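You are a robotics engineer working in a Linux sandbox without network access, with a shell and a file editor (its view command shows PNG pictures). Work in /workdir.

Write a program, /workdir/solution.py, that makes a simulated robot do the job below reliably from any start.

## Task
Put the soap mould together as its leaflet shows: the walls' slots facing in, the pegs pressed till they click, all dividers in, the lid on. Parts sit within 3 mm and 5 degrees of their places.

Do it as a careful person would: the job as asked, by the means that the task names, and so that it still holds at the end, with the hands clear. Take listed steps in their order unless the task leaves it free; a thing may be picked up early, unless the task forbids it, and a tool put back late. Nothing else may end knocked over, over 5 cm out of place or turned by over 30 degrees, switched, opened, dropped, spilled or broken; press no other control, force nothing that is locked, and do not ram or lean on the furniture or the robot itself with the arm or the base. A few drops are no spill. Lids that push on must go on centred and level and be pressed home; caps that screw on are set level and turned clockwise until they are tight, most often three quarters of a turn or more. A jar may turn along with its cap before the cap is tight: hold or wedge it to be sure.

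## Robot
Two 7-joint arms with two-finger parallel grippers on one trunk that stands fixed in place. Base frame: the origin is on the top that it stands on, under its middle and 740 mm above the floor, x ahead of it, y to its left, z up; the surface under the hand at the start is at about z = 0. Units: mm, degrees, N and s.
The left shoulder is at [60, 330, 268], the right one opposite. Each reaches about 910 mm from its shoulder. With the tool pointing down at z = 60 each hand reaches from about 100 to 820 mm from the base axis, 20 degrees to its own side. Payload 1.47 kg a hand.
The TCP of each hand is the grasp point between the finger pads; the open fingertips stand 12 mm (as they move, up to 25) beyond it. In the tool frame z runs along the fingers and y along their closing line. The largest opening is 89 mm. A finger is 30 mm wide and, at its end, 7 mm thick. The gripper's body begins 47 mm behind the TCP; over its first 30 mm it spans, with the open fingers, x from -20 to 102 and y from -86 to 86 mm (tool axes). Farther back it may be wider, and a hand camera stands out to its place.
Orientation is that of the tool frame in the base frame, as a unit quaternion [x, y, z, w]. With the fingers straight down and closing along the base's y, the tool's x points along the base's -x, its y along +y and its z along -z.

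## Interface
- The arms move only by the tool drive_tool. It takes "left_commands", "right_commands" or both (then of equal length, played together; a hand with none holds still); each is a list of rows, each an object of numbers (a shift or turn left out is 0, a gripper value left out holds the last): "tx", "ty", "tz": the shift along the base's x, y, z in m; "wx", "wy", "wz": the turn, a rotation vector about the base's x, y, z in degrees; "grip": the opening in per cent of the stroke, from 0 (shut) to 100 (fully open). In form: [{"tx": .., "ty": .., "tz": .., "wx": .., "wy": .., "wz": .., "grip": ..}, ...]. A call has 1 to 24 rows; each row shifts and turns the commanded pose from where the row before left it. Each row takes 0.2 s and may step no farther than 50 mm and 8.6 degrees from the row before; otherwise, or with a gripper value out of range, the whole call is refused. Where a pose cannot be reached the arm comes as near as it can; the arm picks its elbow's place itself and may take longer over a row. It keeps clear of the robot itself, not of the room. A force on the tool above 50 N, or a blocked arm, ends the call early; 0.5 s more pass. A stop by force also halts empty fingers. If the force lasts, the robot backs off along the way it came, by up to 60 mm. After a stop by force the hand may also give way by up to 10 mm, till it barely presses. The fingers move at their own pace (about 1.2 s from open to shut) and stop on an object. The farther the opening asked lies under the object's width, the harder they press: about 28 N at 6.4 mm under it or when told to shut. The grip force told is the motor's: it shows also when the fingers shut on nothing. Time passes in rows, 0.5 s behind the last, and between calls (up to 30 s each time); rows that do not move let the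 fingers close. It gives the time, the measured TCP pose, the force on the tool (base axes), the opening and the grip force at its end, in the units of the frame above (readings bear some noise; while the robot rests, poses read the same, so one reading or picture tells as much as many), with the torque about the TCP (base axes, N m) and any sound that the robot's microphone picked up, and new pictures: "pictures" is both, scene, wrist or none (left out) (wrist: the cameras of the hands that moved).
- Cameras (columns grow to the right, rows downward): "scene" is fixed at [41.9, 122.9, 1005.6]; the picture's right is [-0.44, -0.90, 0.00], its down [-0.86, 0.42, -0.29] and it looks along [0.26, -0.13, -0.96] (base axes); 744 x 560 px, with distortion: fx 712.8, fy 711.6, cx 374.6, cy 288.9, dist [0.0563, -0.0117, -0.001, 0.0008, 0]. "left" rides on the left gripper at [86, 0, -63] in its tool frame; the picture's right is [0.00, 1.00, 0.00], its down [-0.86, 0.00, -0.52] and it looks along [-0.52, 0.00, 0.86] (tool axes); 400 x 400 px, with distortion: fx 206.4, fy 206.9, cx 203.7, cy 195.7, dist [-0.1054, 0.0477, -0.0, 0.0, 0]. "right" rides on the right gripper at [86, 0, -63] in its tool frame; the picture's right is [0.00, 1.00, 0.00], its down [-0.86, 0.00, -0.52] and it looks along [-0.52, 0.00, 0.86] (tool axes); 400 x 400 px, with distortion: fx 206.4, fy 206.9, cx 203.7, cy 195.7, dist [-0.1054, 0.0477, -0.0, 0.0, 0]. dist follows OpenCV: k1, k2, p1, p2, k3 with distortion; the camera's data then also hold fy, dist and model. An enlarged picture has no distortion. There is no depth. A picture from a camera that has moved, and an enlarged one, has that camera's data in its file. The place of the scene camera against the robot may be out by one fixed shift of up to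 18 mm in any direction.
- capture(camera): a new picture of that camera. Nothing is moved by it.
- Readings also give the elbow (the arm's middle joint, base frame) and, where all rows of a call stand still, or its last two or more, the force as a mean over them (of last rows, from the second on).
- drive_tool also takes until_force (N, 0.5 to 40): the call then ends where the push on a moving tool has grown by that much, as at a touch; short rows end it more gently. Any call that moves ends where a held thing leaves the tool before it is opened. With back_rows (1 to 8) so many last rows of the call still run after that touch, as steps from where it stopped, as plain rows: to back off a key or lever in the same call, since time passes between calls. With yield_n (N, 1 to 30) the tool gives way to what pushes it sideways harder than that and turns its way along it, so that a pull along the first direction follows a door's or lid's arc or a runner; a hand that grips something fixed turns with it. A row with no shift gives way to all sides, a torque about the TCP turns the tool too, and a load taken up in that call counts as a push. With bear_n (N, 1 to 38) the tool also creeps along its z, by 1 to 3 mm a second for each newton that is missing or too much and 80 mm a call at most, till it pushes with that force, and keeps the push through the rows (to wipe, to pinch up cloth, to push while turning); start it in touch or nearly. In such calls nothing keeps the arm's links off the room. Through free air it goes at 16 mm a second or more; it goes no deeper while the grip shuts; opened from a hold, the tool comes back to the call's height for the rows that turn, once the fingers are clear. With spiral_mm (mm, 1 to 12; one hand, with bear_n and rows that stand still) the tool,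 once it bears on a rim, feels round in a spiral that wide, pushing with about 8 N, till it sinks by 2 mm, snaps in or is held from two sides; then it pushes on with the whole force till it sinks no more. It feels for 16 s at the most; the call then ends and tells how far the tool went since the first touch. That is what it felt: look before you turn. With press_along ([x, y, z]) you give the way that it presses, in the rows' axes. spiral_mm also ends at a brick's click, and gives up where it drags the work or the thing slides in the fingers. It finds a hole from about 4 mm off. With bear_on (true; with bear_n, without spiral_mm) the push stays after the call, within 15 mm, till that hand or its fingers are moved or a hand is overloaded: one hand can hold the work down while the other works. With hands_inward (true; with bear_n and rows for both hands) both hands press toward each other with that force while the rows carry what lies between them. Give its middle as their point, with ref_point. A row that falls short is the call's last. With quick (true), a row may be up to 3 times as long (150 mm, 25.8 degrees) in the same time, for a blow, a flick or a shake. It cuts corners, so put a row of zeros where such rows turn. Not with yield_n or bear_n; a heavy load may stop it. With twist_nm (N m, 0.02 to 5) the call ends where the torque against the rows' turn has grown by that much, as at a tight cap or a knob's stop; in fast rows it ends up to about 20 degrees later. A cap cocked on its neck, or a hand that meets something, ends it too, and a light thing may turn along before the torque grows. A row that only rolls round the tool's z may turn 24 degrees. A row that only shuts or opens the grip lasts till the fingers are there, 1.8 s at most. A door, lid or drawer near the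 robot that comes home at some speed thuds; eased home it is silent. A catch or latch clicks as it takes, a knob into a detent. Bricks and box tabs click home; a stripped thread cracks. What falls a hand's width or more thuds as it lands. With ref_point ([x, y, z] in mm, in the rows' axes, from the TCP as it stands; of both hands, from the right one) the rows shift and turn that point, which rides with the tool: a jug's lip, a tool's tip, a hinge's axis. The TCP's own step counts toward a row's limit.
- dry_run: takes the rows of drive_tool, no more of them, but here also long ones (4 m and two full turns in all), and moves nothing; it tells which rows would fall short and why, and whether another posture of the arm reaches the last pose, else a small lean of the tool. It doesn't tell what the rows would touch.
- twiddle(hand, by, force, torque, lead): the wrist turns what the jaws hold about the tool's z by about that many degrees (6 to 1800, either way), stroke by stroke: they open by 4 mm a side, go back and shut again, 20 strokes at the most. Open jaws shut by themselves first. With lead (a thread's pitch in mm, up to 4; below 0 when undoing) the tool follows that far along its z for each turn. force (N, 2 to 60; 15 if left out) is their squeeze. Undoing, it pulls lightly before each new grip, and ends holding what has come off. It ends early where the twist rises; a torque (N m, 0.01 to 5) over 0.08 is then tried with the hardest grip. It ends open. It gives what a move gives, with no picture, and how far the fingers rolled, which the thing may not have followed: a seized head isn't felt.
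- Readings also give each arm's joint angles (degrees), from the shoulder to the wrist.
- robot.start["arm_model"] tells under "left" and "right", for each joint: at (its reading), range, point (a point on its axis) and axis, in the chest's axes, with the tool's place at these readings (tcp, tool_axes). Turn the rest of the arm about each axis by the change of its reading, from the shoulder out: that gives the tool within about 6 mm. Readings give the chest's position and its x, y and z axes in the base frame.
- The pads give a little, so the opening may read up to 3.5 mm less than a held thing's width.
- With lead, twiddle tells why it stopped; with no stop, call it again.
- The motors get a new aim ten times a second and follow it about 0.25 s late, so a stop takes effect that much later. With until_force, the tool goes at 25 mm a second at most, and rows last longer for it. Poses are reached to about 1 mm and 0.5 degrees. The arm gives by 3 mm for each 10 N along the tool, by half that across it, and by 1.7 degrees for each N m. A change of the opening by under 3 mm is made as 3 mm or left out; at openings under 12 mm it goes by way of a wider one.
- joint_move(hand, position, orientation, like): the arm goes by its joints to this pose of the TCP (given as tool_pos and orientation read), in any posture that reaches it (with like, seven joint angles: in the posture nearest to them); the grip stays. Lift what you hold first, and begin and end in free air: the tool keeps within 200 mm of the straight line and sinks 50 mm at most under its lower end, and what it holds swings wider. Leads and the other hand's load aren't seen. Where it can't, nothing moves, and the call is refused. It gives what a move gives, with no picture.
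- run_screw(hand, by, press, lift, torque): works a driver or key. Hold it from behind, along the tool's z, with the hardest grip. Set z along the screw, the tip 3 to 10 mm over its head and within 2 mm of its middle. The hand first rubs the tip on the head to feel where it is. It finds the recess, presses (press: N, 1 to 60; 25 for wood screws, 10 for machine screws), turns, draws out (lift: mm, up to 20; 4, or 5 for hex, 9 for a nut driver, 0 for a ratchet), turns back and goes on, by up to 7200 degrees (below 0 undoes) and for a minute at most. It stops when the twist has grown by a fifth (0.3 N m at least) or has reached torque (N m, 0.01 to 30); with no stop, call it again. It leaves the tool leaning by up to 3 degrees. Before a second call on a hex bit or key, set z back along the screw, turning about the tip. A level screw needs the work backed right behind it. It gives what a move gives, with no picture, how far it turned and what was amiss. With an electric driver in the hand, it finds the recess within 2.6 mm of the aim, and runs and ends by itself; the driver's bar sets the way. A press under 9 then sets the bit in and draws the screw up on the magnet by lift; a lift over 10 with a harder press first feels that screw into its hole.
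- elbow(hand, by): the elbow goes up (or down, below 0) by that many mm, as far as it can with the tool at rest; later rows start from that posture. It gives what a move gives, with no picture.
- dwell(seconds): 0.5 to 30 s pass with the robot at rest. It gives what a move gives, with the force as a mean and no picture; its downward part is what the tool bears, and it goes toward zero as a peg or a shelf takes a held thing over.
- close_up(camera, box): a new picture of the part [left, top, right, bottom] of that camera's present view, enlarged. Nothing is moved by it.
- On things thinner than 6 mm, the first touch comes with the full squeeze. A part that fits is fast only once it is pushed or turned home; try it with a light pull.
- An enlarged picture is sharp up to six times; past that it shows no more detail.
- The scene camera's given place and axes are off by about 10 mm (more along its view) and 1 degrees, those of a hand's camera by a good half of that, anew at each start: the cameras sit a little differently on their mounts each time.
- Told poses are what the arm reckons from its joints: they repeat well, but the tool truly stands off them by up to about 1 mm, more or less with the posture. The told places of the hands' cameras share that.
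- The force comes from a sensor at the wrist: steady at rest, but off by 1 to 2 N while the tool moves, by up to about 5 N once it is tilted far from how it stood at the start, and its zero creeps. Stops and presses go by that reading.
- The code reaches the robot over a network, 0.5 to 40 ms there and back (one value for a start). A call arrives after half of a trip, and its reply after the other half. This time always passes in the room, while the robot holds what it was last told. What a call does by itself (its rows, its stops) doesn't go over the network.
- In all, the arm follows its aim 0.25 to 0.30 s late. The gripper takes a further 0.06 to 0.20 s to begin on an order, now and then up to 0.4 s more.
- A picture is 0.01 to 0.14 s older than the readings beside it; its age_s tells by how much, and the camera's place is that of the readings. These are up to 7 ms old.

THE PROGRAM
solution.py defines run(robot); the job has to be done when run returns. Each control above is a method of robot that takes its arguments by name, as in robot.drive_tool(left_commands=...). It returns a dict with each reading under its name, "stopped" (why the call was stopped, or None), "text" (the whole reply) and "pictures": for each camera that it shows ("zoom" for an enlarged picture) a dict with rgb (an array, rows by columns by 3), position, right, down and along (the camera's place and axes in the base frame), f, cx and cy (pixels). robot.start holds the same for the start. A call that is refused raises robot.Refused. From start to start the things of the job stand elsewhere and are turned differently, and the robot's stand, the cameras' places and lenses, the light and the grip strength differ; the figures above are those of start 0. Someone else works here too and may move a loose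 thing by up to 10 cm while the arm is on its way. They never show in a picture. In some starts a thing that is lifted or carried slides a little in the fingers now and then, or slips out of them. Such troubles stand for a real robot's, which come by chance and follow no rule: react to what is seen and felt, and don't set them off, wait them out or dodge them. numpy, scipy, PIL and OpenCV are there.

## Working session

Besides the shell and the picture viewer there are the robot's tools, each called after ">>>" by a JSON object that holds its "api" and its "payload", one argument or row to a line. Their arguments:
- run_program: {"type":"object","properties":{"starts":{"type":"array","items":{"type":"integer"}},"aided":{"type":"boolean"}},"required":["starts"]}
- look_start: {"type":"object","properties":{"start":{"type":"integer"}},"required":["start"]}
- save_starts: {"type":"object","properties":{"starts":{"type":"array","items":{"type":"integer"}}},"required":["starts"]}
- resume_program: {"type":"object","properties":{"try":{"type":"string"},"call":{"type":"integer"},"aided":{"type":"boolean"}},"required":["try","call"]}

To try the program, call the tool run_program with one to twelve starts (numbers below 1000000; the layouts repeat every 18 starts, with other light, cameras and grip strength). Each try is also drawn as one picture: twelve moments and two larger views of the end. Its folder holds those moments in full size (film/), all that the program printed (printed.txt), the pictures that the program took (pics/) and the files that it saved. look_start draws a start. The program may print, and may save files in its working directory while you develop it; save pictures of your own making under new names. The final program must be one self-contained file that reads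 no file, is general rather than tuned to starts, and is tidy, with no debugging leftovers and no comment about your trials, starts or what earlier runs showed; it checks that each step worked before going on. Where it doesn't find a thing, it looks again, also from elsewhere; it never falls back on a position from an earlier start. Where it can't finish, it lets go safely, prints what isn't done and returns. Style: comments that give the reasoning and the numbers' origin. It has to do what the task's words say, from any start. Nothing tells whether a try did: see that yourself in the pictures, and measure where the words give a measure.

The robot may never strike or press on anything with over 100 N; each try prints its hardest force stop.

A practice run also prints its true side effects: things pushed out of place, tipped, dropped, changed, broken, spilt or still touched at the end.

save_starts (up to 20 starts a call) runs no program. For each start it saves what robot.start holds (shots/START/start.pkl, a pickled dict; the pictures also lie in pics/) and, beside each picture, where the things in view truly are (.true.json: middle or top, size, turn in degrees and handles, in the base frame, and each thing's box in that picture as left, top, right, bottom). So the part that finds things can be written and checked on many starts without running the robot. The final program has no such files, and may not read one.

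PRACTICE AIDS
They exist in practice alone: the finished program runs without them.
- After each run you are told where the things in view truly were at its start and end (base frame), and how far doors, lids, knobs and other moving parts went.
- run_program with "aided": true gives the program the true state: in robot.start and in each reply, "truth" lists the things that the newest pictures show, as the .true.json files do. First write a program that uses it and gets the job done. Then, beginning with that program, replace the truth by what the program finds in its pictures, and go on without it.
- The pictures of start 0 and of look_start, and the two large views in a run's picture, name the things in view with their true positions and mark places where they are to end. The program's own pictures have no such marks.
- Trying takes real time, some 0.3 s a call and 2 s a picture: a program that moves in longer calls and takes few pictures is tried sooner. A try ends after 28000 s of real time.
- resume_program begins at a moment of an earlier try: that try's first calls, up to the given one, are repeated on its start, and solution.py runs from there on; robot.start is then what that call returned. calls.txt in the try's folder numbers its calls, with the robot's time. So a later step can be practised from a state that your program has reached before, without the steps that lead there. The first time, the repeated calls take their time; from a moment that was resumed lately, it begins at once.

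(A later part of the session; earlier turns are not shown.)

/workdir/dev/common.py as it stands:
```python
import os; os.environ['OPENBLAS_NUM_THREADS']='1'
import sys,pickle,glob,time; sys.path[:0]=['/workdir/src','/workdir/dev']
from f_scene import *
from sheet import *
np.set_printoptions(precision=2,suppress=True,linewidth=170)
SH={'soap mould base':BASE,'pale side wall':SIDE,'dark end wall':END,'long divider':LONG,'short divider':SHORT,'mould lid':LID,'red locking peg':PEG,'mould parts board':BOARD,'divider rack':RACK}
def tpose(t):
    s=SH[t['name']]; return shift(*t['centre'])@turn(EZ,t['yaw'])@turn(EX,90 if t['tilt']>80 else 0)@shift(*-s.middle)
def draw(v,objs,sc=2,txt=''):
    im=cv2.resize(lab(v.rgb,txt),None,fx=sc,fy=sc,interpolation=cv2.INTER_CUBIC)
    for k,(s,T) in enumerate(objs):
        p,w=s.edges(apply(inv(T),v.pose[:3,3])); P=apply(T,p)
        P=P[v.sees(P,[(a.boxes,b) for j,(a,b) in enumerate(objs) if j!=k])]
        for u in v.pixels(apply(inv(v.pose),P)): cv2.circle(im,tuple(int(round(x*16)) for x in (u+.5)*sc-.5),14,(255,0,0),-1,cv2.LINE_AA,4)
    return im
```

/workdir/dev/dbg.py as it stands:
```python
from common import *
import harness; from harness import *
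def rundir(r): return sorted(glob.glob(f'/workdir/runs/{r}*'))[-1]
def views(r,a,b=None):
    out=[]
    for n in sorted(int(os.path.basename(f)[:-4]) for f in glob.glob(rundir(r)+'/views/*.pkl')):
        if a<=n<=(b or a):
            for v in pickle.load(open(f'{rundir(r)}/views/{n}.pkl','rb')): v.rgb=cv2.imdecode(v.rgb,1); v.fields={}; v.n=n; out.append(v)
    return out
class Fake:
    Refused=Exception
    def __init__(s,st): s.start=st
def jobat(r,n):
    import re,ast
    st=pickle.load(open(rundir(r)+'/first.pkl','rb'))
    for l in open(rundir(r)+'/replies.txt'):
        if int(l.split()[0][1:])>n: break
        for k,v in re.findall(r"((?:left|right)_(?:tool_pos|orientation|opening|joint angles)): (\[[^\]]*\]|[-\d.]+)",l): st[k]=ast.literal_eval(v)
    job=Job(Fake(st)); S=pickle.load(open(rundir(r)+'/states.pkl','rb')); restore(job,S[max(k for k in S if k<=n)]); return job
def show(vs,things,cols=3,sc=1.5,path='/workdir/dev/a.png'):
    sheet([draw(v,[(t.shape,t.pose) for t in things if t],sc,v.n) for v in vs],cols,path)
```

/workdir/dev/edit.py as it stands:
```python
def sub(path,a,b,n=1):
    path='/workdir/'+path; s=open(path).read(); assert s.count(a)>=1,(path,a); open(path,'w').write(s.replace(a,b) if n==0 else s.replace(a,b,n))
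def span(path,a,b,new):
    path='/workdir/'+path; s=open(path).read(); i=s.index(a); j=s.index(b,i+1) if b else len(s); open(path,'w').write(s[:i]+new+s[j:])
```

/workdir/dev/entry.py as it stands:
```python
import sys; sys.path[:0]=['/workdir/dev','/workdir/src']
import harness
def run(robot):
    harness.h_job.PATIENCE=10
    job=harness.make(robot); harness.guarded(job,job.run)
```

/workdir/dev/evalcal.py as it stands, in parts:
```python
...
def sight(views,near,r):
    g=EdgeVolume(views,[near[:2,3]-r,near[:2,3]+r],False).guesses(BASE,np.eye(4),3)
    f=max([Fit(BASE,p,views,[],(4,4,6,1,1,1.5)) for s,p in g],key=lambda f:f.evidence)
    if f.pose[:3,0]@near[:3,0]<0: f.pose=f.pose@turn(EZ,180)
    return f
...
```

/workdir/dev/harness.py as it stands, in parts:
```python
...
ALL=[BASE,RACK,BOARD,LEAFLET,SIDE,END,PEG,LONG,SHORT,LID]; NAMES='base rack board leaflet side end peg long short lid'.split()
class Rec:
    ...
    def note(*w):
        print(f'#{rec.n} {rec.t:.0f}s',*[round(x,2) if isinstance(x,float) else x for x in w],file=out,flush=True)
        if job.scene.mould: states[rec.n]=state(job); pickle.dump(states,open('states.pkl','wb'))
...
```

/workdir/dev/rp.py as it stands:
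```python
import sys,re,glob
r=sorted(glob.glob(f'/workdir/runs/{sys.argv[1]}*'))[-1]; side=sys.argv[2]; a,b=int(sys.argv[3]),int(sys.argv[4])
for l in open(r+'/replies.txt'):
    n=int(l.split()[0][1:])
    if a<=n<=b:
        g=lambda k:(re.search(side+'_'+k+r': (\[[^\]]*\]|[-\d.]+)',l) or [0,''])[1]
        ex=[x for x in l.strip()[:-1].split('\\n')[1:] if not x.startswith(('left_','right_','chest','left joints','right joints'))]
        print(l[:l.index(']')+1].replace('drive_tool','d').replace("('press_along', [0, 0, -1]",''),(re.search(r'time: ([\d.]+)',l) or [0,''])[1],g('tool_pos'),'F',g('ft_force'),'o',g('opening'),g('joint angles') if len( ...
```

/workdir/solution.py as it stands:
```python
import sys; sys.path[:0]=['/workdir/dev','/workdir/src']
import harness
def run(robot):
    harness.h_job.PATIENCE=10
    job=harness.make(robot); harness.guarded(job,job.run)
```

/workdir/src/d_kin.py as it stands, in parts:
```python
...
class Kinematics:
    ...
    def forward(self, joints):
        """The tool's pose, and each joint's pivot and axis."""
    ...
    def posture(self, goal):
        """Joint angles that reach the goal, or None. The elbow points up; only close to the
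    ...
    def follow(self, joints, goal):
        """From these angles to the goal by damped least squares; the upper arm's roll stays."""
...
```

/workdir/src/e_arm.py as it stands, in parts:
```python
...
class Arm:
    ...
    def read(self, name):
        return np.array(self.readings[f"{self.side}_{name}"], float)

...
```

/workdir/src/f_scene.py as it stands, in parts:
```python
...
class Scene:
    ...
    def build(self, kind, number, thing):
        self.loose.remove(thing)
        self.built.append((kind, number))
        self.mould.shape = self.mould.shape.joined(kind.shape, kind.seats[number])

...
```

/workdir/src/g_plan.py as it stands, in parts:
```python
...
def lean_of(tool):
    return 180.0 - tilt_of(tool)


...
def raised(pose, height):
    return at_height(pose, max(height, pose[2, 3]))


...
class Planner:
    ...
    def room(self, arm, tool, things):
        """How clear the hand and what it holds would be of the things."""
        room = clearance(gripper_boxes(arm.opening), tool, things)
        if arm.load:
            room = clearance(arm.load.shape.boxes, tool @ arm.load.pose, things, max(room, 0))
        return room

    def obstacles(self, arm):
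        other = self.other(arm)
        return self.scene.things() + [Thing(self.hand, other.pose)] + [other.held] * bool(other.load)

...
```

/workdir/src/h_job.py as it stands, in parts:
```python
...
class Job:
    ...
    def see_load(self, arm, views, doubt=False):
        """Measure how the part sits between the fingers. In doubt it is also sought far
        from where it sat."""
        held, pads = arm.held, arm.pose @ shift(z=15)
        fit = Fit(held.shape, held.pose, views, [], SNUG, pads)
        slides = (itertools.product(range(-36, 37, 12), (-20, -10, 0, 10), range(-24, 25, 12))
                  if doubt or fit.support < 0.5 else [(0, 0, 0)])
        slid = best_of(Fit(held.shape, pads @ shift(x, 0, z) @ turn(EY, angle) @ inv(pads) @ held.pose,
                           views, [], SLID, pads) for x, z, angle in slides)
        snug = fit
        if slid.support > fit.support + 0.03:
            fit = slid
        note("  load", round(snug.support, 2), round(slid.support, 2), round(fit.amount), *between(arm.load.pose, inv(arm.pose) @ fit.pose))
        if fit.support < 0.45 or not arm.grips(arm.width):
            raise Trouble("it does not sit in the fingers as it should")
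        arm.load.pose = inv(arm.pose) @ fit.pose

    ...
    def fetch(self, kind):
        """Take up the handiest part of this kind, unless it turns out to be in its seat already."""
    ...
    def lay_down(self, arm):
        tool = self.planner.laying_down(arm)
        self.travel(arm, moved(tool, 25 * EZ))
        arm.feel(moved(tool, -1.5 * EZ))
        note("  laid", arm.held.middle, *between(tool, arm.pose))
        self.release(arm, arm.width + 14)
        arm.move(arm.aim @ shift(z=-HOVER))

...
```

```bash
cd /workdir && cat > dev/build.py <<'EOF'
"""Concatenate src/ into one tidy file: python dev/build.py [out]"""
import re,sys,ast
names='a_geom b_parts c_vision c2_search d_kin e_arm f_scene g_plan h_job'.split()
parts=[open('/workdir/src/_head.txt').read().rstrip('\n')]
for n in names:
    lines=[l for l in open(f'/workdir/src/{n}.py').read().split('\n') if not re.match(r'from \w+ import \*',l) and not re.match(r'\s*note\(',l) and not l.endswith('# dev')]
    parts.append('\n'.join(lines).strip('\n'))
text=parts[0]+'\n\n'+'\n\n\n'.join(parts[1:])+'\n'
ast.parse(text)
assert 'note(' not in text and 'extra(' not in text
out=sys.argv[1] if len(sys.argv)>1 else '/workdir/built.py'
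open(out,'w').write(text); print(out,len(text.split('\n')),'lines; longest',max(map(len,text.split('\n'))))
EOF
cat > src/_head.txt <<'EOF'
"""Put the soap mould together in the leaflet's order: two side walls, two end walls, four pegs,
the long divider, three short dividers and the lid.

Everything is found with the hand cameras, by matching the parts' known edges to enlarged
pictures. A part is taken from above; one that lies flat is passed to the other hand, which gets
it by its top. It is lined up over its seat from pictures that show both the part and the mould,
lowered by touch and checked by sight. After a setback the table is looked over anew.
"""
EOF
python - <<'EOF'
import sys; sys.path.insert(0,'/workdir/dev')
from edit import *
sub('src/h_job.py','        snug = fit\n','        snug = fit  # dev\n')
EOF
python dev/build.py && python -c "import built"; nproc; free -m
```

```text
/workdir/built.py 1829 lines; longest 116
2
               total        used        free      shared  buff/cache   available
Mem:            3984         368        3550          13         290        3616
Swap:              0           0           0
```

>>> {"api": "run_program", "payload": {
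  "starts": [0,4,5,17],
  "aided": true
}}

```text
start 0: the program ran to its end; ended at 717 s after 799 calls; force stops 0; side effects: none; picture: runs/015_start0/film.png
truly, at the start (base frame, mm): soap mould base middle [334.0, 4.0, 12.0], turned 161.0 degrees; pale side wall middle [207.0, 277.0, 12.0], turned -77.0 degrees; pale side wall middle [313.0, 300.0, 32.0], turned -93.0 degrees; long divider middle [361.0, 297.0, 25.0], turned -93.0 degrees; short divider middle [402.0, 295.0, 25.0], turned -93.0 degrees; short divider middle [444.0, 293.0, 25.0], turned -93.0 degrees; short divider middle [486.0, 291.0, 25.0], turned -93.0 degrees; dark end wall middle [258.0, -250.0, 32.0], turned -90.0 degrees; dark end wall middle [330.0, -250.0, 32.0], turned -90.0 degrees; mould lid middle [457.0, -280.0, 26.0], turned -90.0 degrees; red locking peg middle [193.0, -392.0, 8.0], turned -52.0 degrees; red locking peg middle [291.0, -368.0, 38.0], turned -90.0 degrees; red locking peg middle [332.0, -368.0, 38.0], turned -90.0 degrees; red locking peg middle [293.0, -405.0, 8.0], turned -102.0 degrees; divider rack middle [373.0, 297.0, 10.0], turned -93.0 degrees; soap mould leaflet middle [635.0, 45.0, 133.0], turned -89.0 degrees
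truly, at the end (base frame, mm): soap mould base middle [334.0, 3.0, 12.0], turned 161.0 degrees; pale side wall middle [315.0, -52.0, 39.0], turned -19.0 degrees; pale side wall middle [353.0, 57.0, 39.0], turned 161.0 degrees; long divider middle [334.0, 2.0, 40.0], turned -19.0 degrees; short divider middle [292.0, 17.0, 40.0], turned -109.0 degrees; short divider middle [376.0, -13.0, 40.0], turned -109.0 degrees; short divider middle [334.0, 2.0, 40.0], turned -109.0 degrees; dark end wall middle [435.0, -34.0, 39.0], turned 71.0 degrees; dark end wall middle [232.0, 38.0, 39.0], turned -110.0 degrees; mould lid middle [334.0, 3.0, 73.0], turned 161.0 degrees; red locking peg middle [433.0, -60.0, 29.0], turned -107.0 degrees; red locking peg middle [451.0, -11.0, 29.0], turned -101.0 degrees; red locking peg middle [217.0, 17.0, 29.0], turned 77.0 degrees; red locking peg middle [234.0, 66.0, 29.0], turned 134.0 degrees; mould parts board middle [375.0, -280.0, 18.0], turned -90.0 degrees; divider rack middle [372.0, 297.0, 10.0], turned -93.0 degrees
real 1627 cpu 103

start 4: the program ran to its end; ended at 817 s after 932 calls; force stops 0; side effects: mould lid is still touched; picture: runs/015_start4/film.png
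truly, at the start (base frame, mm): soap mould base middle [319.0, 13.0, 12.0], turned 2.0 degrees; pale side wall middle [246.0, 260.0, 32.0], turned -85.0 degrees; pale side wall middle [296.0, 264.0, 32.0], turned -85.0 degrees; long divider middle [344.0, 268.0, 25.0], turned -85.0 degrees; short divider middle [386.0, 271.0, 25.0], turned -85.0 degrees; short divider middle [428.0, 274.0, 25.0], turned -85.0 degrees; short divider middle [469.0, 278.0, 25.0], turned -85.0 degrees; dark end wall middle [288.0, -291.0, 32.0], turned 172.0 degrees; dark end wall middle [337.0, -167.0, 29.0], turned 65.0 degrees; mould lid middle [513.0, -388.0, 25.0], turned 38.0 degrees; red locking peg middle [210.0, -446.0, 8.0], turned -107.0 degrees; red locking peg middle [269.0, -409.0, 38.0], turned -91.0 degrees; red locking peg middle [306.0, -459.0, 8.0], turned -96.0 degrees; red locking peg middle [267.0, -347.0, 17.0], turned -8.0 degrees; divider rack middle [356.0, 269.0, 10.0], turned -85.0 degrees; mould parts board middle [355.0, -322.0, 18.0], turned -91.0 degrees
truly, at the end (base frame, mm): soap mould base middle [319.0, 13.0, 12.0], turned 2.0 degrees; pale side wall middle [317.0, 71.0, 39.0], turned -178.0 degrees; pale side wall middle [321.0, -45.0, 39.0], turned 2.0 degrees; long divider middle [319.0, 13.0, 40.0], turned -178.0 degrees; short divider middle [275.0, 11.0, 40.0], turned -88.0 degrees; short divider middle [319.0, 12.0, 40.0], turned -88.0 degrees; short divider middle [363.0, 14.0, 40.0], turned -88.0 degrees; dark end wall middle [212.0, 9.0, 39.0], turned -88.0 degrees; dark end wall middle [427.0, 17.0, 39.0], turned 92.0 degrees; mould lid middle [315.0, 56.0, 266.0], turned 51.0 degrees; red locking peg middle [205.0, -17.0, 29.0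], turned 86.0 degrees; red locking peg middle [203.0, 35.0, 29.0], turned 171.0 degrees; divider rack middle [354.0, 268.0, 10.0], turned -85.0 degrees; soap mould leaflet middle [627.0, -25.0, 133.0], turned -92.0 degrees
long divider: it does not sit in the fingers as it should
short divider: the left hand did not get through: stopped in row 1 (left hand): the held thing left the tool; the commanded pose is now the measured one
lid: the mould is not where it was
lid: the mould is not to be seen
lid: the mould is not to be seen
lid: the right hand has no clear way
lid: the right hand has no clear way
lid: the right hand has no clear way
lid: the right hand has no clear way
lid: the right hand has no clear way
lid: the right hand has no clear way
Not done, still to go in: 1 x lid
letting go: the right hand has no clear way
letting go: the right hand has no clear way
letting go: the right hand has no clear way
real 1844 cpu 149

start 5: the program ran to its end; ended at 855 s after 897 calls; force stops 0; side effects: none; picture: runs/015_start5/film.png
truly, at the start (base frame, mm): soap mould base middle [316.0, -6.0, 12.0], turned 25.0 degrees; pale side wall middle [250.0, 271.0, 32.0], turned -72.0 degrees; pale side wall middle [309.0, 324.0, 32.0], turned -72.0 degrees; long divider middle [343.0, 301.0, 25.0], turned -72.0 degrees; short divider middle [383.0, 314.0, 25.0], turned -72.0 degrees; short divider middle [423.0, 327.0, 25.0], turned -72.0 degrees; short divider middle [463.0, 340.0, 25.0], turned -72.0 degrees; dark end wall middle [258.0, -250.0, 32.0], turned -90.0 degrees; dark end wall middle [329.0, -236.0, 32.0], turned -90.0 degrees; mould lid middle [513.0, -387.0, 26.0], turned -119.0 degrees; red locking peg middle [174.0,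 -396.0, 8.0], turned -153.0 degrees; red locking peg middle [294.0, -410.0, 8.0], turned -103.0 degrees; red locking peg middle [318.0, -342.0, 17.0], turned -146.0 degrees; red locking peg middle [341.0, -425.0, 8.0], turned -121.0 degrees; divider rack middle [355.0, 305.0, 10.0], turned -72.0 degrees; soap mould leaflet middle [630.0, 0.0, 133.0], turned -90.0 degrees
truly, at the end (base frame, mm): soap mould base middle [316.0, -6.0, 12.0], turned 25.0 degrees; pale side wall middle [291.0, 47.0, 39.0], turned -155.0 degrees; pale side wall middle [340.0, -59.0, 39.0], turned 25.0 degrees; long divider middle [316.0, -6.0, 40.0], turned 25.0 degrees; short divider middle [276.0, -24.0, 40.0], turned -65.0 degrees; short divider middle [316.0, -6.0, 40.0], turned -65.0 degrees; short divider middle [356.0, 12.0, 40.0], turned -65.0 degrees; dark end wall middle [413.0, 40.0, 39.0], turned 115.0 degrees; dark end wall middle [218.0, -51.0, 39.0], turned -65.0 degrees; mould lid middle [316.0, -5.0, 73.0], turned -155.0 degrees; red locking peg middle [201.0, -31.0, 29.0], turned 111.0 degrees; red locking peg middle [223.0, -78.0, 29.0], turned 119.0 degrees; divider rack middle [355.0, 305.0, 10.0], turned -72.0 degrees; mould parts board middle [383.0, -279.0, 18.0], turned -90.0 degrees
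side wall: the fingers met something on their way
real 1917 cpu 174

start 17: the program ran to its end; ended at 586 s after 556 calls; force stops 0; side effects: none; picture: runs/015_start17/film.png
truly, at the start (base frame, mm): soap mould base middle [301.0, 59.0, 12.0], turned -95.0 degrees; pale side wall middle [260.0, 335.0, 32.0], turned -90.0 degrees; long divider middle [308.0, 335.0, 25.0], turned -90.0 degrees; short divider middle [350.0, 335.0, 25.0], turned -90.0 degrees; short divider middle [392.0, 335.0, 25.0], turned -90.0 degrees; short divider middle [434.0, 335.0, 25.0], turned -90.0 degrees; dark end wall middle [208.0, -200.0, 32.0], turned -90.0 degrees; dark end wall middle [347.0, -140.0, 32.0], turned 14.0 degrees; mould lid middle [463.0, -312.0, 26.0], turned 20.0 degrees; red locking peg middle [200.0, -318.0, 38.0], turned -90.0 degrees; red locking peg middle [256.0, -269.0, 17.0], turned -80.0 degrees; red locking peg middle [252.0, -352.0, 11.0], turned -109.0 degrees; red locking peg middle [173.0, -384.0, 8.0], turned 61.0 degrees; divider rack middle [320.0, 335.0, 10.0], turned -90.0 degrees; soap mould leaflet middle [580.0, 50.0, 133.0], turned -90.0 degrees; mould parts board middle [325.0, -230.0, 18.0], turned -90.0 degrees
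truly, at the end (base frame, mm): soap mould base middle [301.0, 59.0, 12.0], turned -95.0 degrees; pale side wall middle [243.0, 64.0, 39.0], turned -95.0 degrees; pale side wall middle [359.0, 55.0, 39.0], turned 85.0 degrees; long divider middle [308.0, 335.0, 25.0], turned -90.0 degrees; short divider middle [350.0, 335.0, 25.0], turned -90.0 degrees; short divider middle [392.0, 335.0, 25.0], turned -90.0 degrees; short divider middle [434.0, 335.0, 25.0], turned -90.0 degrees; dark end wall middle [208.0, -200.0, 32.0], turned -90.0 degrees; dark end wall middle [292.0, -48.0, 39.0], turned -5.0 degrees; mould lid middle [463.0, -312.0, 26.0], turned 20.0 degrees; red locking peg middle [200.0, -318.0, 38.0], turned -90.0 degrees; red locking peg middle [256.0, -269.0, 17.0], turned -80.0 degrees; red locking peg middle [252.0, -352.0, 11.0], turned -110.0 degrees; red locking peg middle [173.0, -384.0, 8.0], turned 61.0 degrees; divider rack middle [320.0, 335.0, 10.0], turned -90.0 degrees
end wall: the right hand has no clear way
end wall: the right hand has no clear way
end wall: the right hand has no clear way
end wall: the right hand has no clear way
end wall: the right hand has no clear way
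end wall: the right hand has no clear way
end wall: the right hand has no clear way
end wall: the right hand has no clear way
end wall: the right hand has no clear way
end wall: the right hand has no clear way
Not done, still to go in: 1 x end wall, 4 x peg, 1 x long divider, 3 x short divider, 1 x lid
real 1092 cpu 229
```

```bash
cd /workdir; for s in 4 17; do echo == $s; grep -v "plan\|  load\|hover\|down\|grip\|  mould\|pick\|pass\| in \[\|step" runs/015_start$s/log.txt | cut -c1-200 | tail -n 75 | grep -v "lower\|home"; done
```

```text
== 4
#308 271s   press True [-0.38  0.1   0.24] [0.   0.   0.15]
#313 272s   check 0.89 46 0.7 1.71
#313 272s peg
#317 280s   inspect 0.87 [ 269.3  -345.28   18.45] [1.95 1.47 1.53] 90.2
#386 343s   press True [-1.18  0.34 -0.16] [ 0.    0.   -0.16]
#391 344s   check 0.87 46 0.22 1.89
#391 344s peg
#396 359s   inspect 0.85 [ 306.3  -458.38    8.3 ] [ 0.26  0.23 -0.47] 89.8
#452 420s   press True [-0.7  -0.16  0.14] [ 0.11  0.23 -0.18]
#457 421s   check 0.85 44 0.8 1.16
#457 421s peg
#462 428s   inspect 0.84 [ 209.62 -445.42    8.26] [ 0.2  -0.22 -0.24] 90.1
#476 456s   laid [ 320.29 -140.06    8.03] [ 0.39 -0.07 -0.81] [ 0.03  0.3  -0.01]
#478 458s peg
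#482 462s   inspect 0.84 [ 321.62 -140.93    8.94] [ 1.33 -0.87  0.91] 89.7
#537 518s   press True [-0.74 -0.09  0.44] [-0.23  0.11  0.09]
#542 518s   check 0.84 44 0.77 1.4
#542 518s long divider
#550 525s   inspect 0.9 [342.63 267.97  23.58] [-1.41 -0.9  -1.92] 0.3
#565 536s TROUBLE it does not sit in the fingers as it should
#606 558s survey 30 15 leaflet0.51(619,-31,132) rack0.58(354,270,10) board0.69(355,-322,17) lid0.71(513,-389,24) long0.75(342,269,25) short0.89(427,276,24) short0.85(384,272,24) short0.80(468,279,24)
#606 558s long divider
#615 580s   inspect 0.84 [342.49 268.5   24.42] [ 0.86 -0.52 -0.3 ] 0.1
#661 608s   check 0.92 326 0.59 0.8
#661 608s short divider
#665 617s   inspect 0.86 [383.53 271.04  23.96] [-0.65 -1.14 -0.53] 0.3
#707 645s   check 0.95 95 0.17 0.45
#707 645s short divider
#711 652s   inspect 0.89 [467.14 278.22  23.3 ] [-0.85 -1.23 -0.8 ] 0.3
#723 662s TROUBLE the left hand did not get through: stopped in row 1 (left hand): the held thing left the tool; the commanded pose is now the measured one
#757 681s survey 24 13 leaflet0.57(608,-24,130) rack0.58(354,270,10) board0.71(355,-323,17) lid0.69(513,-389,24) short0.88(468,276,27) short0.88(426,276,26)
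#757 681s short divider
#762 703s   inspect 0.91 [425.87 274.44  23.9 ] [-0.19 -1.63 -2.46] 0.2
#808 733s   check 0.95 95 0.1 0.64
#808 733s short divider
#812 740s   inspect 0.89 [468.05 273.93  23.69] [-0.16 -1.97 -2.96] 0.3
#850 765s   check 0.95 102 0.34 0.5
#850 765s lid
#861 770s   inspect 0.53 [ 513.67 -389.12   24.35] [ 0.35 -0.3   0.33] 5.3
#894 791s TROUBLE the mould is not where it was
#903 797s find mould 0.18 [ 107.47 -291.09   14.94] -134.8
#908 800s find mould 0.16 [  74.59 -191.24    9.24] -179.32
#913 804s find mould 0.32 [ 373.45 -593.65   12.57] 95.64
#913 804s TROUBLE the mould is not to be seen
#922 811s find mould 0.15 [ 104.35 -296.97   12.27] -135.28
#927 814s find mould 0.23 [287.8  367.39  15.63] 175.27
#932 817s find mould 0.26 [ 329.62 -677.41   16.9 ] -178.16
#932 817s TROUBLE the mould is not to be seen
#932 817s TROUBLE the right hand has no clear way
#932 817s TROUBLE the right hand has no clear way
#932 817s TROUBLE the right hand has no clear way
#932 817s TROUBLE the right hand has no clear way
#932 817s TROUBLE the right hand has no clear way
#932 817s TROUBLE the right hand has no clear way
#932 817s TROUBLE the right hand has no clear way
#932 817s TROUBLE the right hand has no clear way
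#932 817s TROUBLE the right hand has no clear way
#932 817s DONE 12
== 17
#8 7s find mould 0.78 [301.44  62.68  11.96] -94.56
#16 24s calib left [ 3.42 -3.27 -1.83] [-0.13 -0.15  0.37] [300.66  58.72] -94.92 0.16
#25 44s calib right [-6.18  7.88  0.31] [-0.05 -0.45 -0.33] [300.71  58.46] -94.73 0.27
#59 63s survey 24 82 leaflet0.55(578,49,133) rack0.53(321,334,9) board0.57(325,-231,18) lid0.68(464,-313,26) end0.70(347,-141,33) side0.61(262,335,32) end0.64(209,-201,32) short0.84(434,334,25) long0.
#59 63s side wall
#68 98s   inspect 0.64 [260.14 334.16  31.53] [-1.76 -0.56 -0.91] 0.3
#110 129s   check 0.81 187 0.42 0.14
#110 129s side wall
#118 138s   inspect 0.57 [175.69 394.79  22.47] [ 0.21 -0.52 -0.28] 0.6
#162 168s   check 0.76 200 0.77 0.37
#162 168s end wall
#168 173s   inspect 0.6 [ 347.02 -140.45   31.29] [-0.41  0.83 -1.27] 0.2
#214 207s   check 0.82 255 0.57 0.01
#214 207s end wall
#214 207s TROUBLE the right hand has no clear way
#259 232s survey 33 27 leaflet0.63(555,49,130) rack0.57(320,335,8) board0.64(324,-232,18) lid0.69(463,-313,26) long0.71(309,334,24) short0.83(435,333,24) end0.62(207,-202,33) short0.79(351,334,24) sho
#259 232s end wall
#259 232s TROUBLE the right hand has no clear way
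#293 273s survey 24 23 leaflet0.54(577,48,133) rack0.58(321,333,9) board0.60(325,-231,19) lid0.66(463,-313,27) long0.75(308,334,24) end0.65(208,-202,31) short0.85(434,334,24) short0.76(350,334,25) sho
#293 273s end wall
#293 273s TROUBLE the right hand has no clear way
#333 314s survey 30 34 leaflet0.63(555,49,130) rack0.58(321,335,8) board0.64(325,-231,18) lid0.69(462,-314,26) end0.64(208,-201,33) long0.72(308,334,23) short0.82(351,334,24) short0.84(435,333,24) sho
#333 314s end wall
#333 314s TROUBLE the right hand has no clear way
#367 356s survey 24 24 leaflet0.57(572,49,133) rack0.58(321,333,9) board0.59(325,-232,18) lid0.68(463,-313,26) long0.75(308,334,25) end0.64(209,-202,31) short0.84(435,334,24) short0.76(350,334,25) sho
#367 356s end wall
#367 356s TROUBLE the right hand has no clear way
#407 399s survey 30 24 leaflet0.64(555,49,130) rack0.56(320,333,9) board0.63(324,-231,18) lid0.70(462,-314,26) end0.64(208,-202,33) long0.72(308,334,24) short0.82(350,334,24) short0.84(435,333,24) sho
#407 399s end wall
#407 399s TROUBLE the right hand has no clear way
#441 440s survey 24 20 leaflet0.54(577,49,133) rack0.58(321,333,9) board0.60(325,-231,19) lid0.67(463,-313,27) long0.76(308,334,25) short0.85(434,334,25) end0.64(209,-202,31) short0.75(350,334,25) sho
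#441 440s end wall
#441 440s TROUBLE the right hand has no clear way
#481 482s survey 30 22 leaflet0.64(555,49,130) rack0.58(320,335,7) board0.64(325,-231,17) lid0.70(462,-314,26) end0.64(208,-202,33) long0.72(308,334,23) short0.82(351,335,23) short0.86(392,334,23) sho
#481 482s end wall
#481 482s TROUBLE the right hand has no clear way
#515 522s survey 24 22 leaflet0.54(577,49,133) rack0.59(320,334,9) board0.59(325,-231,19) lid0.67(463,-313,26) long0.76(308,334,25) short0.84(434,334,24) short0.78(350,334,25) end0.62(209,-202,31) sho
#515 522s end wall
#515 522s TROUBLE the right hand has no clear way
#555 564s survey 30 21 leaflet0.65(555,49,130) rack0.57(321,335,8) board0.63(325,-232,18) lid0.68(462,-314,26) end0.66(208,-202,33) long0.73(309,334,24) short0.81(351,334,24) short0.86(392,334,24) sho
#555 564s end wall
#555 564s TROUBLE the right hand has no clear way
#556 586s DONE 3
```

View /workdir/runs/015_start4/film.png

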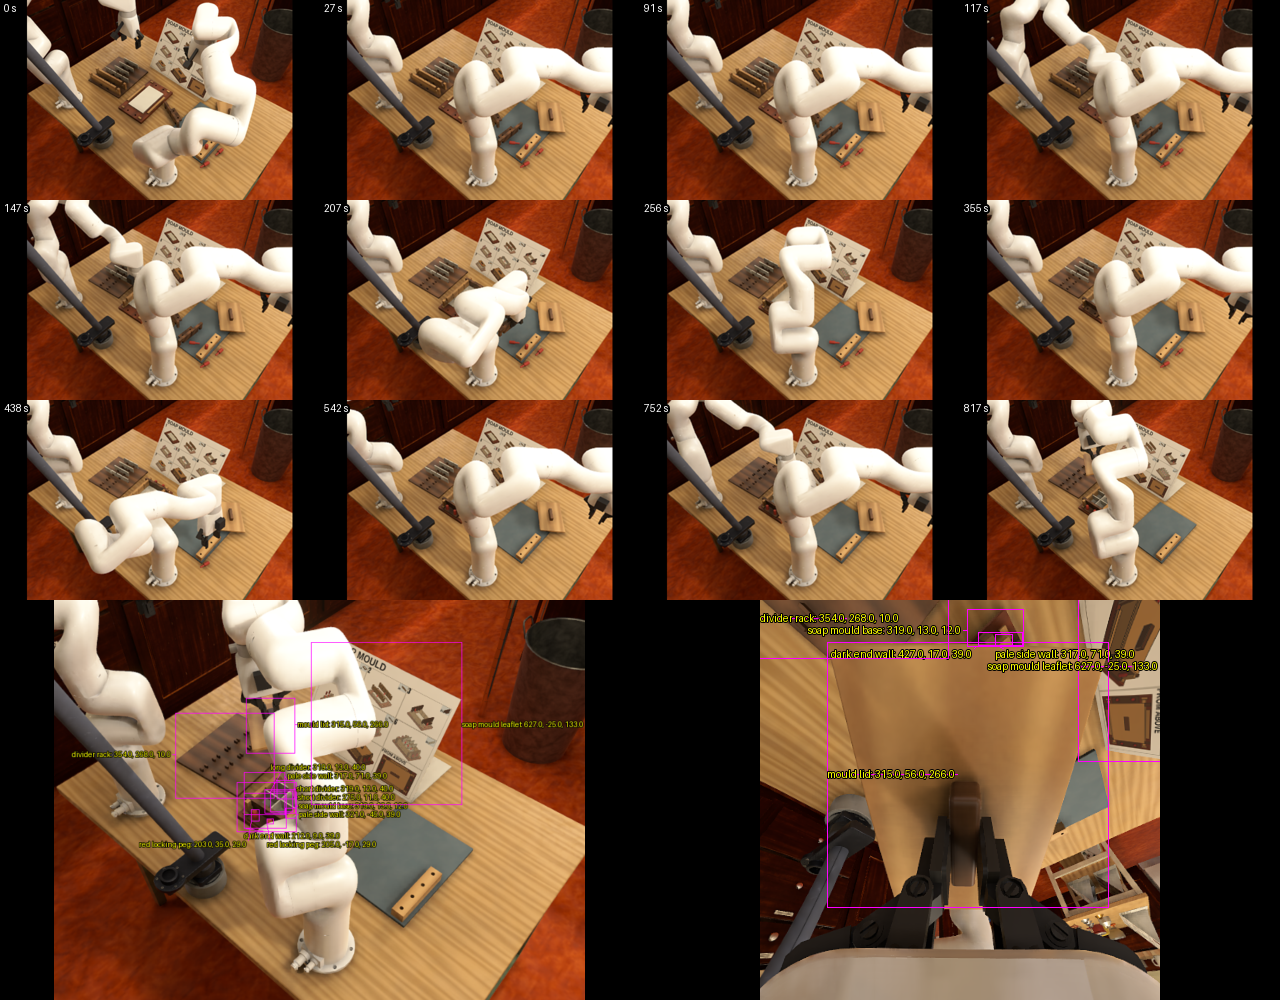

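```bash
cd /workdir && sed -n '/#850 765s lid/,/#894/p' runs/015_start4/log.txt | cut -c1-170; for s in 0 5; do echo; tac runs/015_start$s/log.txt | sed '/s lid$/q' | tac | grep -v step| cut -c1-170; done; ls runs/015_start4/views | sort -n | tail -n 14 | tr '\n' ' '
cat > dev/t15.py <<'EOF'
from dbg import *
job=jobat('015_start4',894)
vs=views('015_start4',880,894)
print([v.n for v in vs])
a=job.arms[1]
show(vs,[job.scene.mould,a.held],cols=4,sc=0.8)
EOF
cd dev && python t15.py
```

```text
#850 765s lid
#861 770s   inspect 0.53 [ 513.67 -389.12   24.35] [ 0.35 -0.3   0.33] 5.3
#861 770s   plan 1.1
#861 770s   pick right lean 5 30.0 [ 0.    0.   42.99]
#867 775s   hover 0.68 [-0.56  0.13 -0.83] [-0.2  -0.42  0.11]
#871 779s   down [-0.09 -0.49  0.47] [ 0.24  0.26 -0.2 ] False
#875 779s   hover 0.63 [0.22 0.07 0.4 ] [-0.14 -0.12 -0.1 ]
#876 781s   grip 16.0 16 [-0.3  0.3  0.8] 26.5
#882 783s   load 0.61 0.61 230 [-0.44  0.42 -0.04] [-0.25  0.34  0.02]
#894 791s   load 0.63 0.63 229 [ 0.3  -0.22  0.07] [-0.05 -0.3   0.05]

#735 676s lid
#746 688s   inspect 0.6 [ 456.57 -279.71   25.11] [-0.25 -0.26  0.21] 0.4
#746 688s   plan 0.9
#746 688s   pick right lean 0 30.0 [ 0.    0.   42.99]
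#751 691s   hover 0.63 [ 0.25 -0.23 -0.1 ] [ 0.26  0.37 -0.16]
#755 695s   down [0.23 0.56 0.3 ] [-0.12 -0.24  0.16] False
#759 695s   hover 0.61 [0.21 0.17 0.38] [0.04 0.02 0.06]
#760 696s   grip 16.1 16 [-1.2  0.2  1.7] 27.6
#766 699s   load 0.6 0.6 268 [-0.49  0.29 -0.26] [-0.03 -0.08  0.14]
#776 703s   load 0.57 0.57 252 [0.64 0.19 0.33] [-0.15  0.09 -0.17]
#776 703s   mould 0.52 242 [-0.32 -0.68  0.19] [0.06 0.18 0.04]
#786 705s   load 0.54 0.54 282 [-0.02 -0.54  0.05] [-0.01 -0.01  0.04]
#786 705s   mould 0.61 242 [-0.01 -0.02  0.56] [0.11 0.28 0.04]
#788 708s   lower -3.39 [-0.4  0.4 -0.5] []
#792 711s   home -1.29 False
#798 714s   mould 0.7 513 [ 0.37  0.3  -0.35] [ 0.16  0.37 -0.08]
#798 714s   check 0.62 353 0.74 0.6
#799 717s DONE 13

#829 807s lid
#840 816s   inspect 0.6 [ 520.67 -387.14   25.27] [ 7.15 -0.02 -0.6 ] 1.7
#840 816s   plan 0.9
#840 816s   pick right lean 2 30.0 [ 0.    0.   42.99]
#846 824s   hover 0.62 [ 0.17  1.12 -1.09] [-0.55  0.24 -0.06]
#850 828s   down [-0.42 -0.   -0.47] [0.02 0.07 0.2 ] False
#854 828s   hover 0.56 [-0.22 -0.02  0.31] [-0.37  0.15 -0.08]
#855 830s   grip 16.1 16 [-0.2 -0.2  0.6] 27.0
#861 832s   load 0.62 0.62 248 [ 0.31  0.12 -0.81] [-0.19 -1.06 -0.  ]
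#875 841s   load 0.64 0.64 242 [-0.67 -0.13  0.69] [ 0.13 -0.26  0.1 ]
#875 841s   mould 0.58 209 [-0.47  0.87  0.19] [ 0.04 -0.06  0.13]
#885 843s   load 0.65 0.64 250 [ 0.29 -0.06 -0.51] [-0.04  0.06 -0.13]
#885 843s   mould 0.59 227 [0.02 0.23 0.32] [0.04 0.05 0.  ]
#887 847s   lower -3.29 [ 0.1  0.  -1.2] []
#890 849s   home -1.19 False
#896 852s   mould 0.6 422 [-0.03 -0.03  0.18] [-0.06  0.   -0.06]
#896 852s   check 0.65 319 0.73 1.78
#897 855s DONE 13
856.pkl 861.pkl 867.pkl 875.pkl 882.pkl 894.pkl 898.pkl 903.pkl 908.pkl 913.pkl 917.pkl 922.pkl 927.pkl 932.pkl [882, 882, 882, 882, 894, 894, 894, 894, 894, 894, 894, 894, 894]
```

View /workdir/dev/a.png

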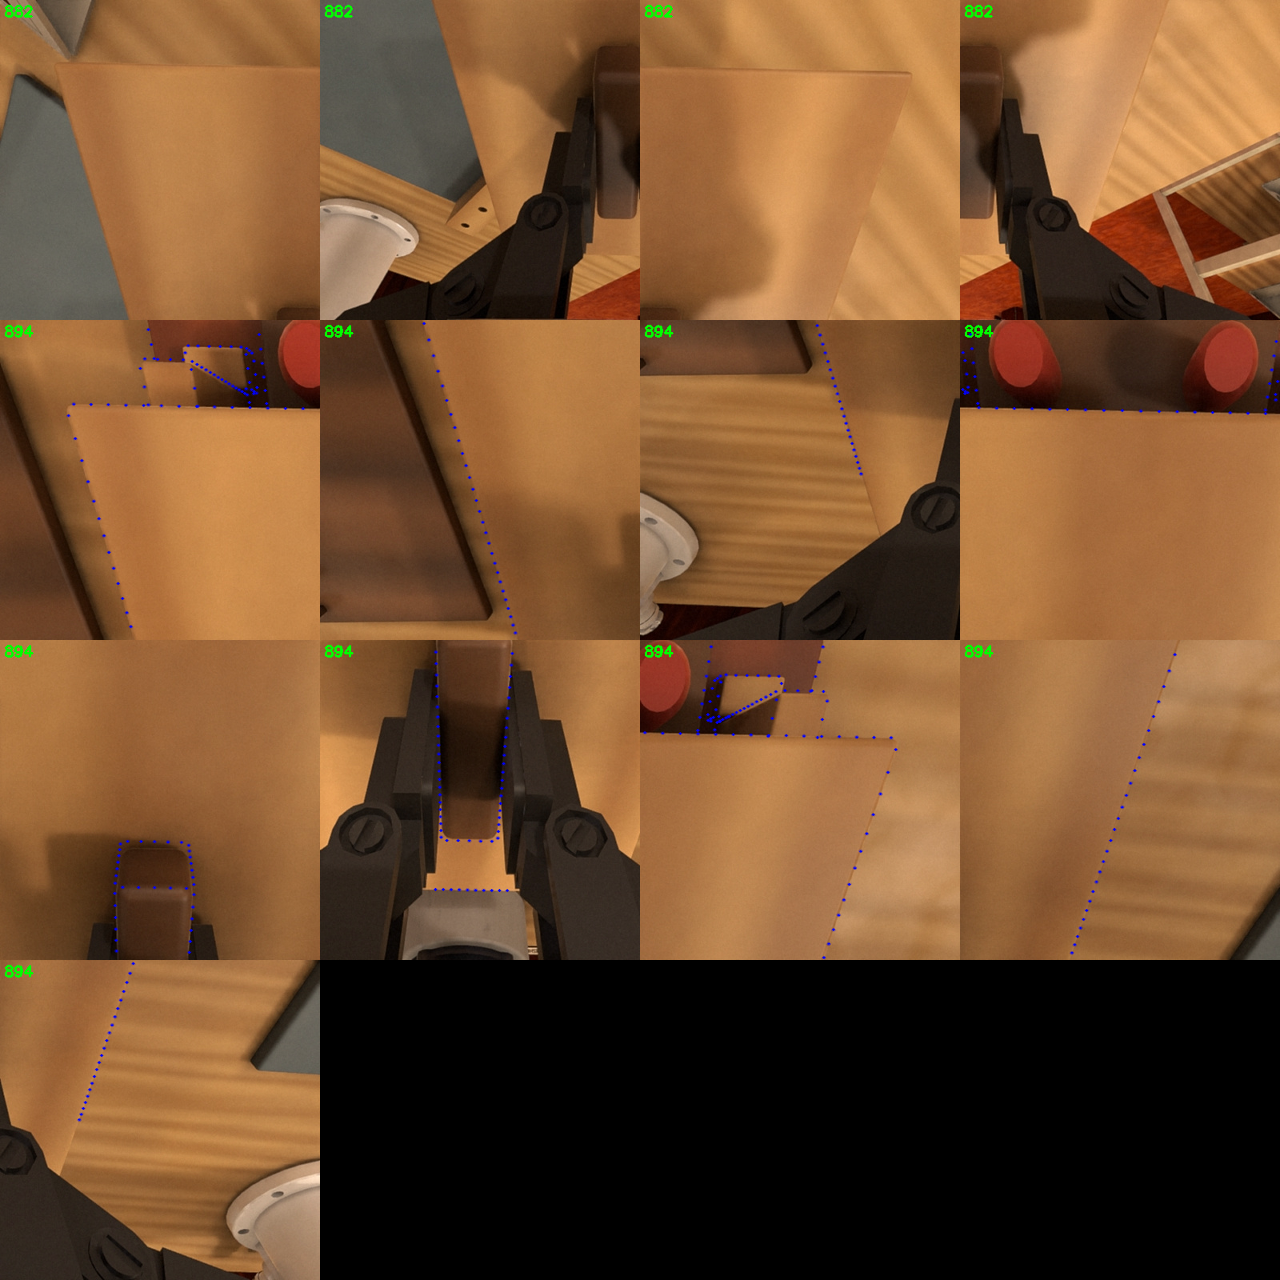

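```bash
cd /workdir && grep "#894" runs/015_start4/log.txt | cut -c1-150; cat > dev/t16.py <<'EOF'
from dbg import *
def name(job,t):
    return 'table' if t is TABLE else 'posts' if t is POSTS else 'mould' if t is job.scene.mould else NAMES[ALL.index(t.shape)] if t.shape in ALL else 'hand'
def why(job,arm,goal):
    P=job.planner
    print('from',arm.aim[:3,3],arm.read('joint angles'),'to',goal[:3,3],arm.model.posture(goal),'lean',lean_of(goal))
    for height in (0,120,160,220,300):
        s,e=raised(arm.aim,height),raised(goal,height)
        f,l=arm.model.follow(arm.read('joint angles'),s),arm.model.posture(e)
        if f is None or l is None: print(height,f,l); continue
        print(height,[min((round(P.room(arm,arm.model.forward(j)[0],[t])),name(job,t)) for t in P.obstacles(arm)) for j in np.linspace(f,l,12)])
if __name__=='__main__':
  for r,n,k in (('015_start17',214,1),('015_start4',932,5)):
    job=jobat(r,n); print([ (name(job,t),t.middle) for t in job.scene.stands])
    def go(arm,goal):
        why(job,arm,goal); raise KeyError
    job.go=go; job.park=lambda a:None
    try:
        if k==1: job.fetch(KINDS[k])
        else: job.lay_down(job.arms[1])
    except KeyError: pass
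EOF
cd dev && python t16.py
```

```text
#894 791s   load 0.63 0.63 229 [ 0.3  -0.22  0.07] [-0.05 -0.3   0.05]
#894 791s   mould 0.45 110 [-0.29 -0.51  0.07] [-0.   -0.17 -0.01]
#894 791s TROUBLE the mould is not where it was
[('leaflet', array([577.55,  48.82, 132.82])), ('rack', array([320.5 , 333.57,   9.47])), ('board', array([ 325.44, -230.83,   18.38]))]
from [291.05 -32.89 124.99] [ 47.9  -9.5   4.5 145.8   0.   42.6  57.1] to [  76.54 -173.46  160.97] [126.91 -46.64   0.   168.48 -26.23  87.18 159.34] lean 38.12218093291449
0 [(30, 'board'), (30, 'board'), (30, 'board'), (30, 'board'), (16, 'posts'), (-20, 'posts'), (-44, 'posts'), (-24, 'posts'), (-9, 'posts'), (23, 'posts'), (30, 'board'), (30, 'board')]
120 [(30, 'board'), (30, 'board'), (30, 'board'), (30, 'board'), (16, 'posts'), (-20, 'posts'), (-44, 'posts'), (-24, 'posts'), (-9, 'posts'), (23, 'posts'), (30, 'board'), (30, 'board')]
160 [(30, 'board'), (30, 'board'), (30, 'board'), (30, 'board'), (16, 'posts'), (-19, 'posts'), (-44, 'posts'), (-23, 'posts'), (-9, 'posts'), (23, 'posts'), (30, 'board'), (30, 'board')]
220 [(30, 'board'), (30, 'board'), (30, 'board'), (30, 'board'), (14, 'posts'), (-21, 'posts'), (-42, 'posts'), (-23, 'posts'), (-8, 'posts'), (24, 'posts'), (30, 'board'), (30, 'board')]
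300 [(30, 'board'), (30, 'board'), (30, 'board'), (30, 'board'), (12, 'posts'), (-23, 'posts'), (-42, 'posts'), (-23, 'posts'), (-7, 'posts'), (25, 'posts'), (30, 'board'), (30, 'board')]
[('leaflet', array([607.58, -24.08, 130.1 ])), ('rack', array([354.45, 270.24,  10.  ])), ('board', array([ 354.9 , -322.52,   17.16]))]
from [315.45  62.65 293.89] [58.8  7.6  0.9 95.4 -5.6 88.3  8.4] to [ 586.92 -335.61   92.46] [  1.92  27.68   0.   101.25  -7.27  62.06   6.17] lean 12.56091746465546
0 [(30, 'board'), (30, 'board'), (30, 'board'), (30, 'board'), (30, 'board'), (12, 'leaflet'), (6, 'leaflet'), (2, 'leaflet'), (-4, 'leaflet'), (-3, 'leaflet'), (0, 'leaflet'), (25, 'table')]
120 [(30, 'board'), (30, 'board'), (30, 'board'), (30, 'board'), (30, 'board'), (21, 'leaflet'), (0, 'leaflet'), (0, 'leaflet'), (-3, 'leaflet'), (-3, 'leaflet'), (0, 'leaflet'), (30, 'board')]
160 [(30, 'board'), (30, 'board'), (30, 'board'), (30, 'board'), (30, 'board'), (30, 'board'), (4, 'leaflet'), (7, 'leaflet'), (-3, 'leaflet'), (-3, 'leaflet'), (0, 'leaflet'), (30, 'board')]
220 [(30, 'board'), (30, 'board'), (30, 'board'), (30, 'board'), (30, 'board'), (30, 'board'), (25, 'leaflet'), (2, 'leaflet'), (-2, 'leaflet'), (-4, 'leaflet'), (-4, 'leaflet'), (30, 'board')]
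300 [(30, 'board'), (30, 'board'), (30, 'board'), (30, 'board'), (30, 'board'), (30, 'board'), (30, 'board'), (30, 'board'), (16, 'leaflet'), (11, 'leaflet'), (2, 'leaflet'), (30, 'board')]
```

```bash
cd /workdir; grep -B9 "TROUBLE it does not sit" runs/015_start4/log.txt | cut -c1-170; python dev/rp.py 015_start4 left 558 567; echo; grep -B9 "TROUBLE the left hand did" runs/015_start4/log.txt | cut -c1-170;  python dev/rp.py 015_start4 left 719 724; echo; grep -B6 -A8 TROUBLE runs/015_start5/log.txt | cut -c1-170; echo; grep -h "  mould" runs/015_*/log.txt | awk '{printf "%s ",$4}'
```

```text
#542 518s long divider
#550 525s   inspect 0.9 [342.63 267.97  23.58] [-1.41 -0.9  -1.92] 0.3
#550 525s   plan 0.7
#550 525s   pick left lean 0 18.0 [ 0.    0.   38.55]
#554 528s   hover 0.96 [ 0.4  -0.41  0.16] [ 0.07  0.01 -0.13]
#558 532s   down [ 0.07 -0.27 -0.39] [-0.09  0.    0.  ] False
#560 532s   hover 0.95 [ 0.24 -0.59  0.19] [0.04 0.13 0.15]
#561 534s   grip 4.0 4 [ 0.  -0.6  0.4] 26.1
#565 536s   load 0.67 0.69 111 [-0.1   0.28  0.03] [-0.2  -0.04 -0.15]
#565 536s TROUBLE it does not sit in the fingers as it should
#558 d [('until_force', 3.5)] 532.2 [343.2, 267.2, 46.4] F [0.0, -0.3, 0.4] o 18.0  []
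#561 d [] 533.7 [343.2, 267.2, 46.3] F [0.0, -0.6, 0.4] o 4.0  []
#562 d [] 535.0 [343.0, 267.4, 73.0] F [0.2, -0.4, 0.1] o 4.0  []
#563 d [] 536.2 [343.4, 267.3, 126.5] F [0.2, -0.5, 0.0] o 0.0  []
#566 d [] 538.3 [343.5, 267.3, 126.3] F [0.1, -0.6, 0.1] o 88.4  []
#567 joint_move [('hand', 'left')] 542.2 [309.6, 482.5, 397.0] F [0.0, -0.6, 0.0] o 88.4  []

#707 645s short divider
#707 645s   plan 1.0
#711 652s   inspect 0.89 [467.14 278.22  23.3 ] [-0.85 -1.23 -0.8 ] 0.3
#711 652s   plan 1.0
#711 652s   pick left lean 0 18.0 [21.    0.   38.55]
#714 654s   hover 0.96 [0.74 0.12 0.05] [ 0.02 -0.01  0.02]
#718 658s   down [-0.06 -0.31 -0.1 ] [-0.18  0.07 -0.01] False
#720 658s   hover 0.94 [ 0.24 -0.44  0.09] [ 0.    0.09 -0.09]
#721 660s   grip 4.0 4 [-0.1 -0.8  0. ] 26.0
#723 662s TROUBLE the left hand did not get through: stopped in row 1 (left hand): the held thing left the tool; the commanded pose is now the measured one
#721 d [] 660.0 [469.7, 256.9, 46.2] F [-0.1, -0.8, 0.0] o 4.0  []
#722 d [] 661.3 [469.7, 257.0, 73.2] F [0.1, -0.6, -0.2] o 0.0  []
#723 d [] 661.8 [470.4, 257.1, 77.7] F [0.1, -1.0, -0.1] o 0.0  ['stopped in row 1 (left hand): the held thing left the tool; the commanded pose is now the ']
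#724 d [] 664.0 [470.3, 257.1, 77.5] F [0.1, -0.7, 0.2] o 88.8  []

#59 62s   plan 2.3
#68 96s   inspect 0.58 [250.14 270.71  31.33] [-0.53  0.61 -0.69] 0.4
#68 96s   plan 2.3
#68 96s   pick left lean 0 26.0 [ 0.    0.   44.92]
#73 102s   hover 0.81 [-0.18 -0.04  0.4 ] [-0.04 -0.1   0.05]
#77 106s   down [0.06 0.44 4.55] [-0.14  0.23 -0.1 ] False
#77 106s TROUBLE the fingers met something on their way
#121 127s survey 33 31 leaflet0.52(625,-7,132) rack0.51(355,305,10) board0.68(375,-280,17) end0.72(330,-236,32) lid0.68(514,-387,26) long0.82(344,300,25) side0.66(309,323
#143 168s hunt [(0.66, array([309.28, 322.98,  31.89]), 0), (0.64, array([250.43, 270.45,  31.52]), 0)]
#143 168s side wall
#143 168s   plan 2.4
#151 203s   inspect 0.61 [250.21 270.57  31.37] [-0.22  0.12 -0.14] 0.4
#151 203s   plan 2.3
#151 203s   pick left lean 0 26.0 [ 0.    0.   44.92]
#156 207s   hover 0.81 [ 0.16 -0.11  0.07] [ 0.01 -0.08  0.1 ]

0.77 0.76 0.77 0.71 0.7 0.7 0.69 0.68 0.74 0.67 0.67 0.71 0.72 0.71 0.69 0.73 0.73 0.7 0.68 0.67 0.68 0.76 0.72 0.75 0.75 0.73 0.76 0.69 0.68 0.7 0.69 0.68 0.7 0.67 0.69 0.7 0.52 0.61 0.7 0.73 0.74 0.73 0.71 0.73 0.68 0.77 0.73 0.77 0.72 0.73 0.75 0.7 0.72 0.73 0.72 0.71 0.72 0.72 0.72 0.73 0.67 0.64 0.68 0.67 0.6 0.64 0.72 0.7 0.76 0.69 0.67 0.7 0.72 0.69 0.72 0.66 0.66 0.69 0.71 0.68 0.72 0.75 0.76 0.75 0.45 0.68 0.7 0.71 0.64 0.64 0.65 0.7 0.72 0.74 0.72 0.7 0.73 0.67 0.65 0.65 0.69 0.71 0.7 0.68 0.64 0.64 0.77 0.77 0.78 0.67 0.66 0.66 0.7 0.67 0.69 0.69 0.72 0.7 0.71 0.7 0.69 0.69 0.58 0.59 0.6 
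```

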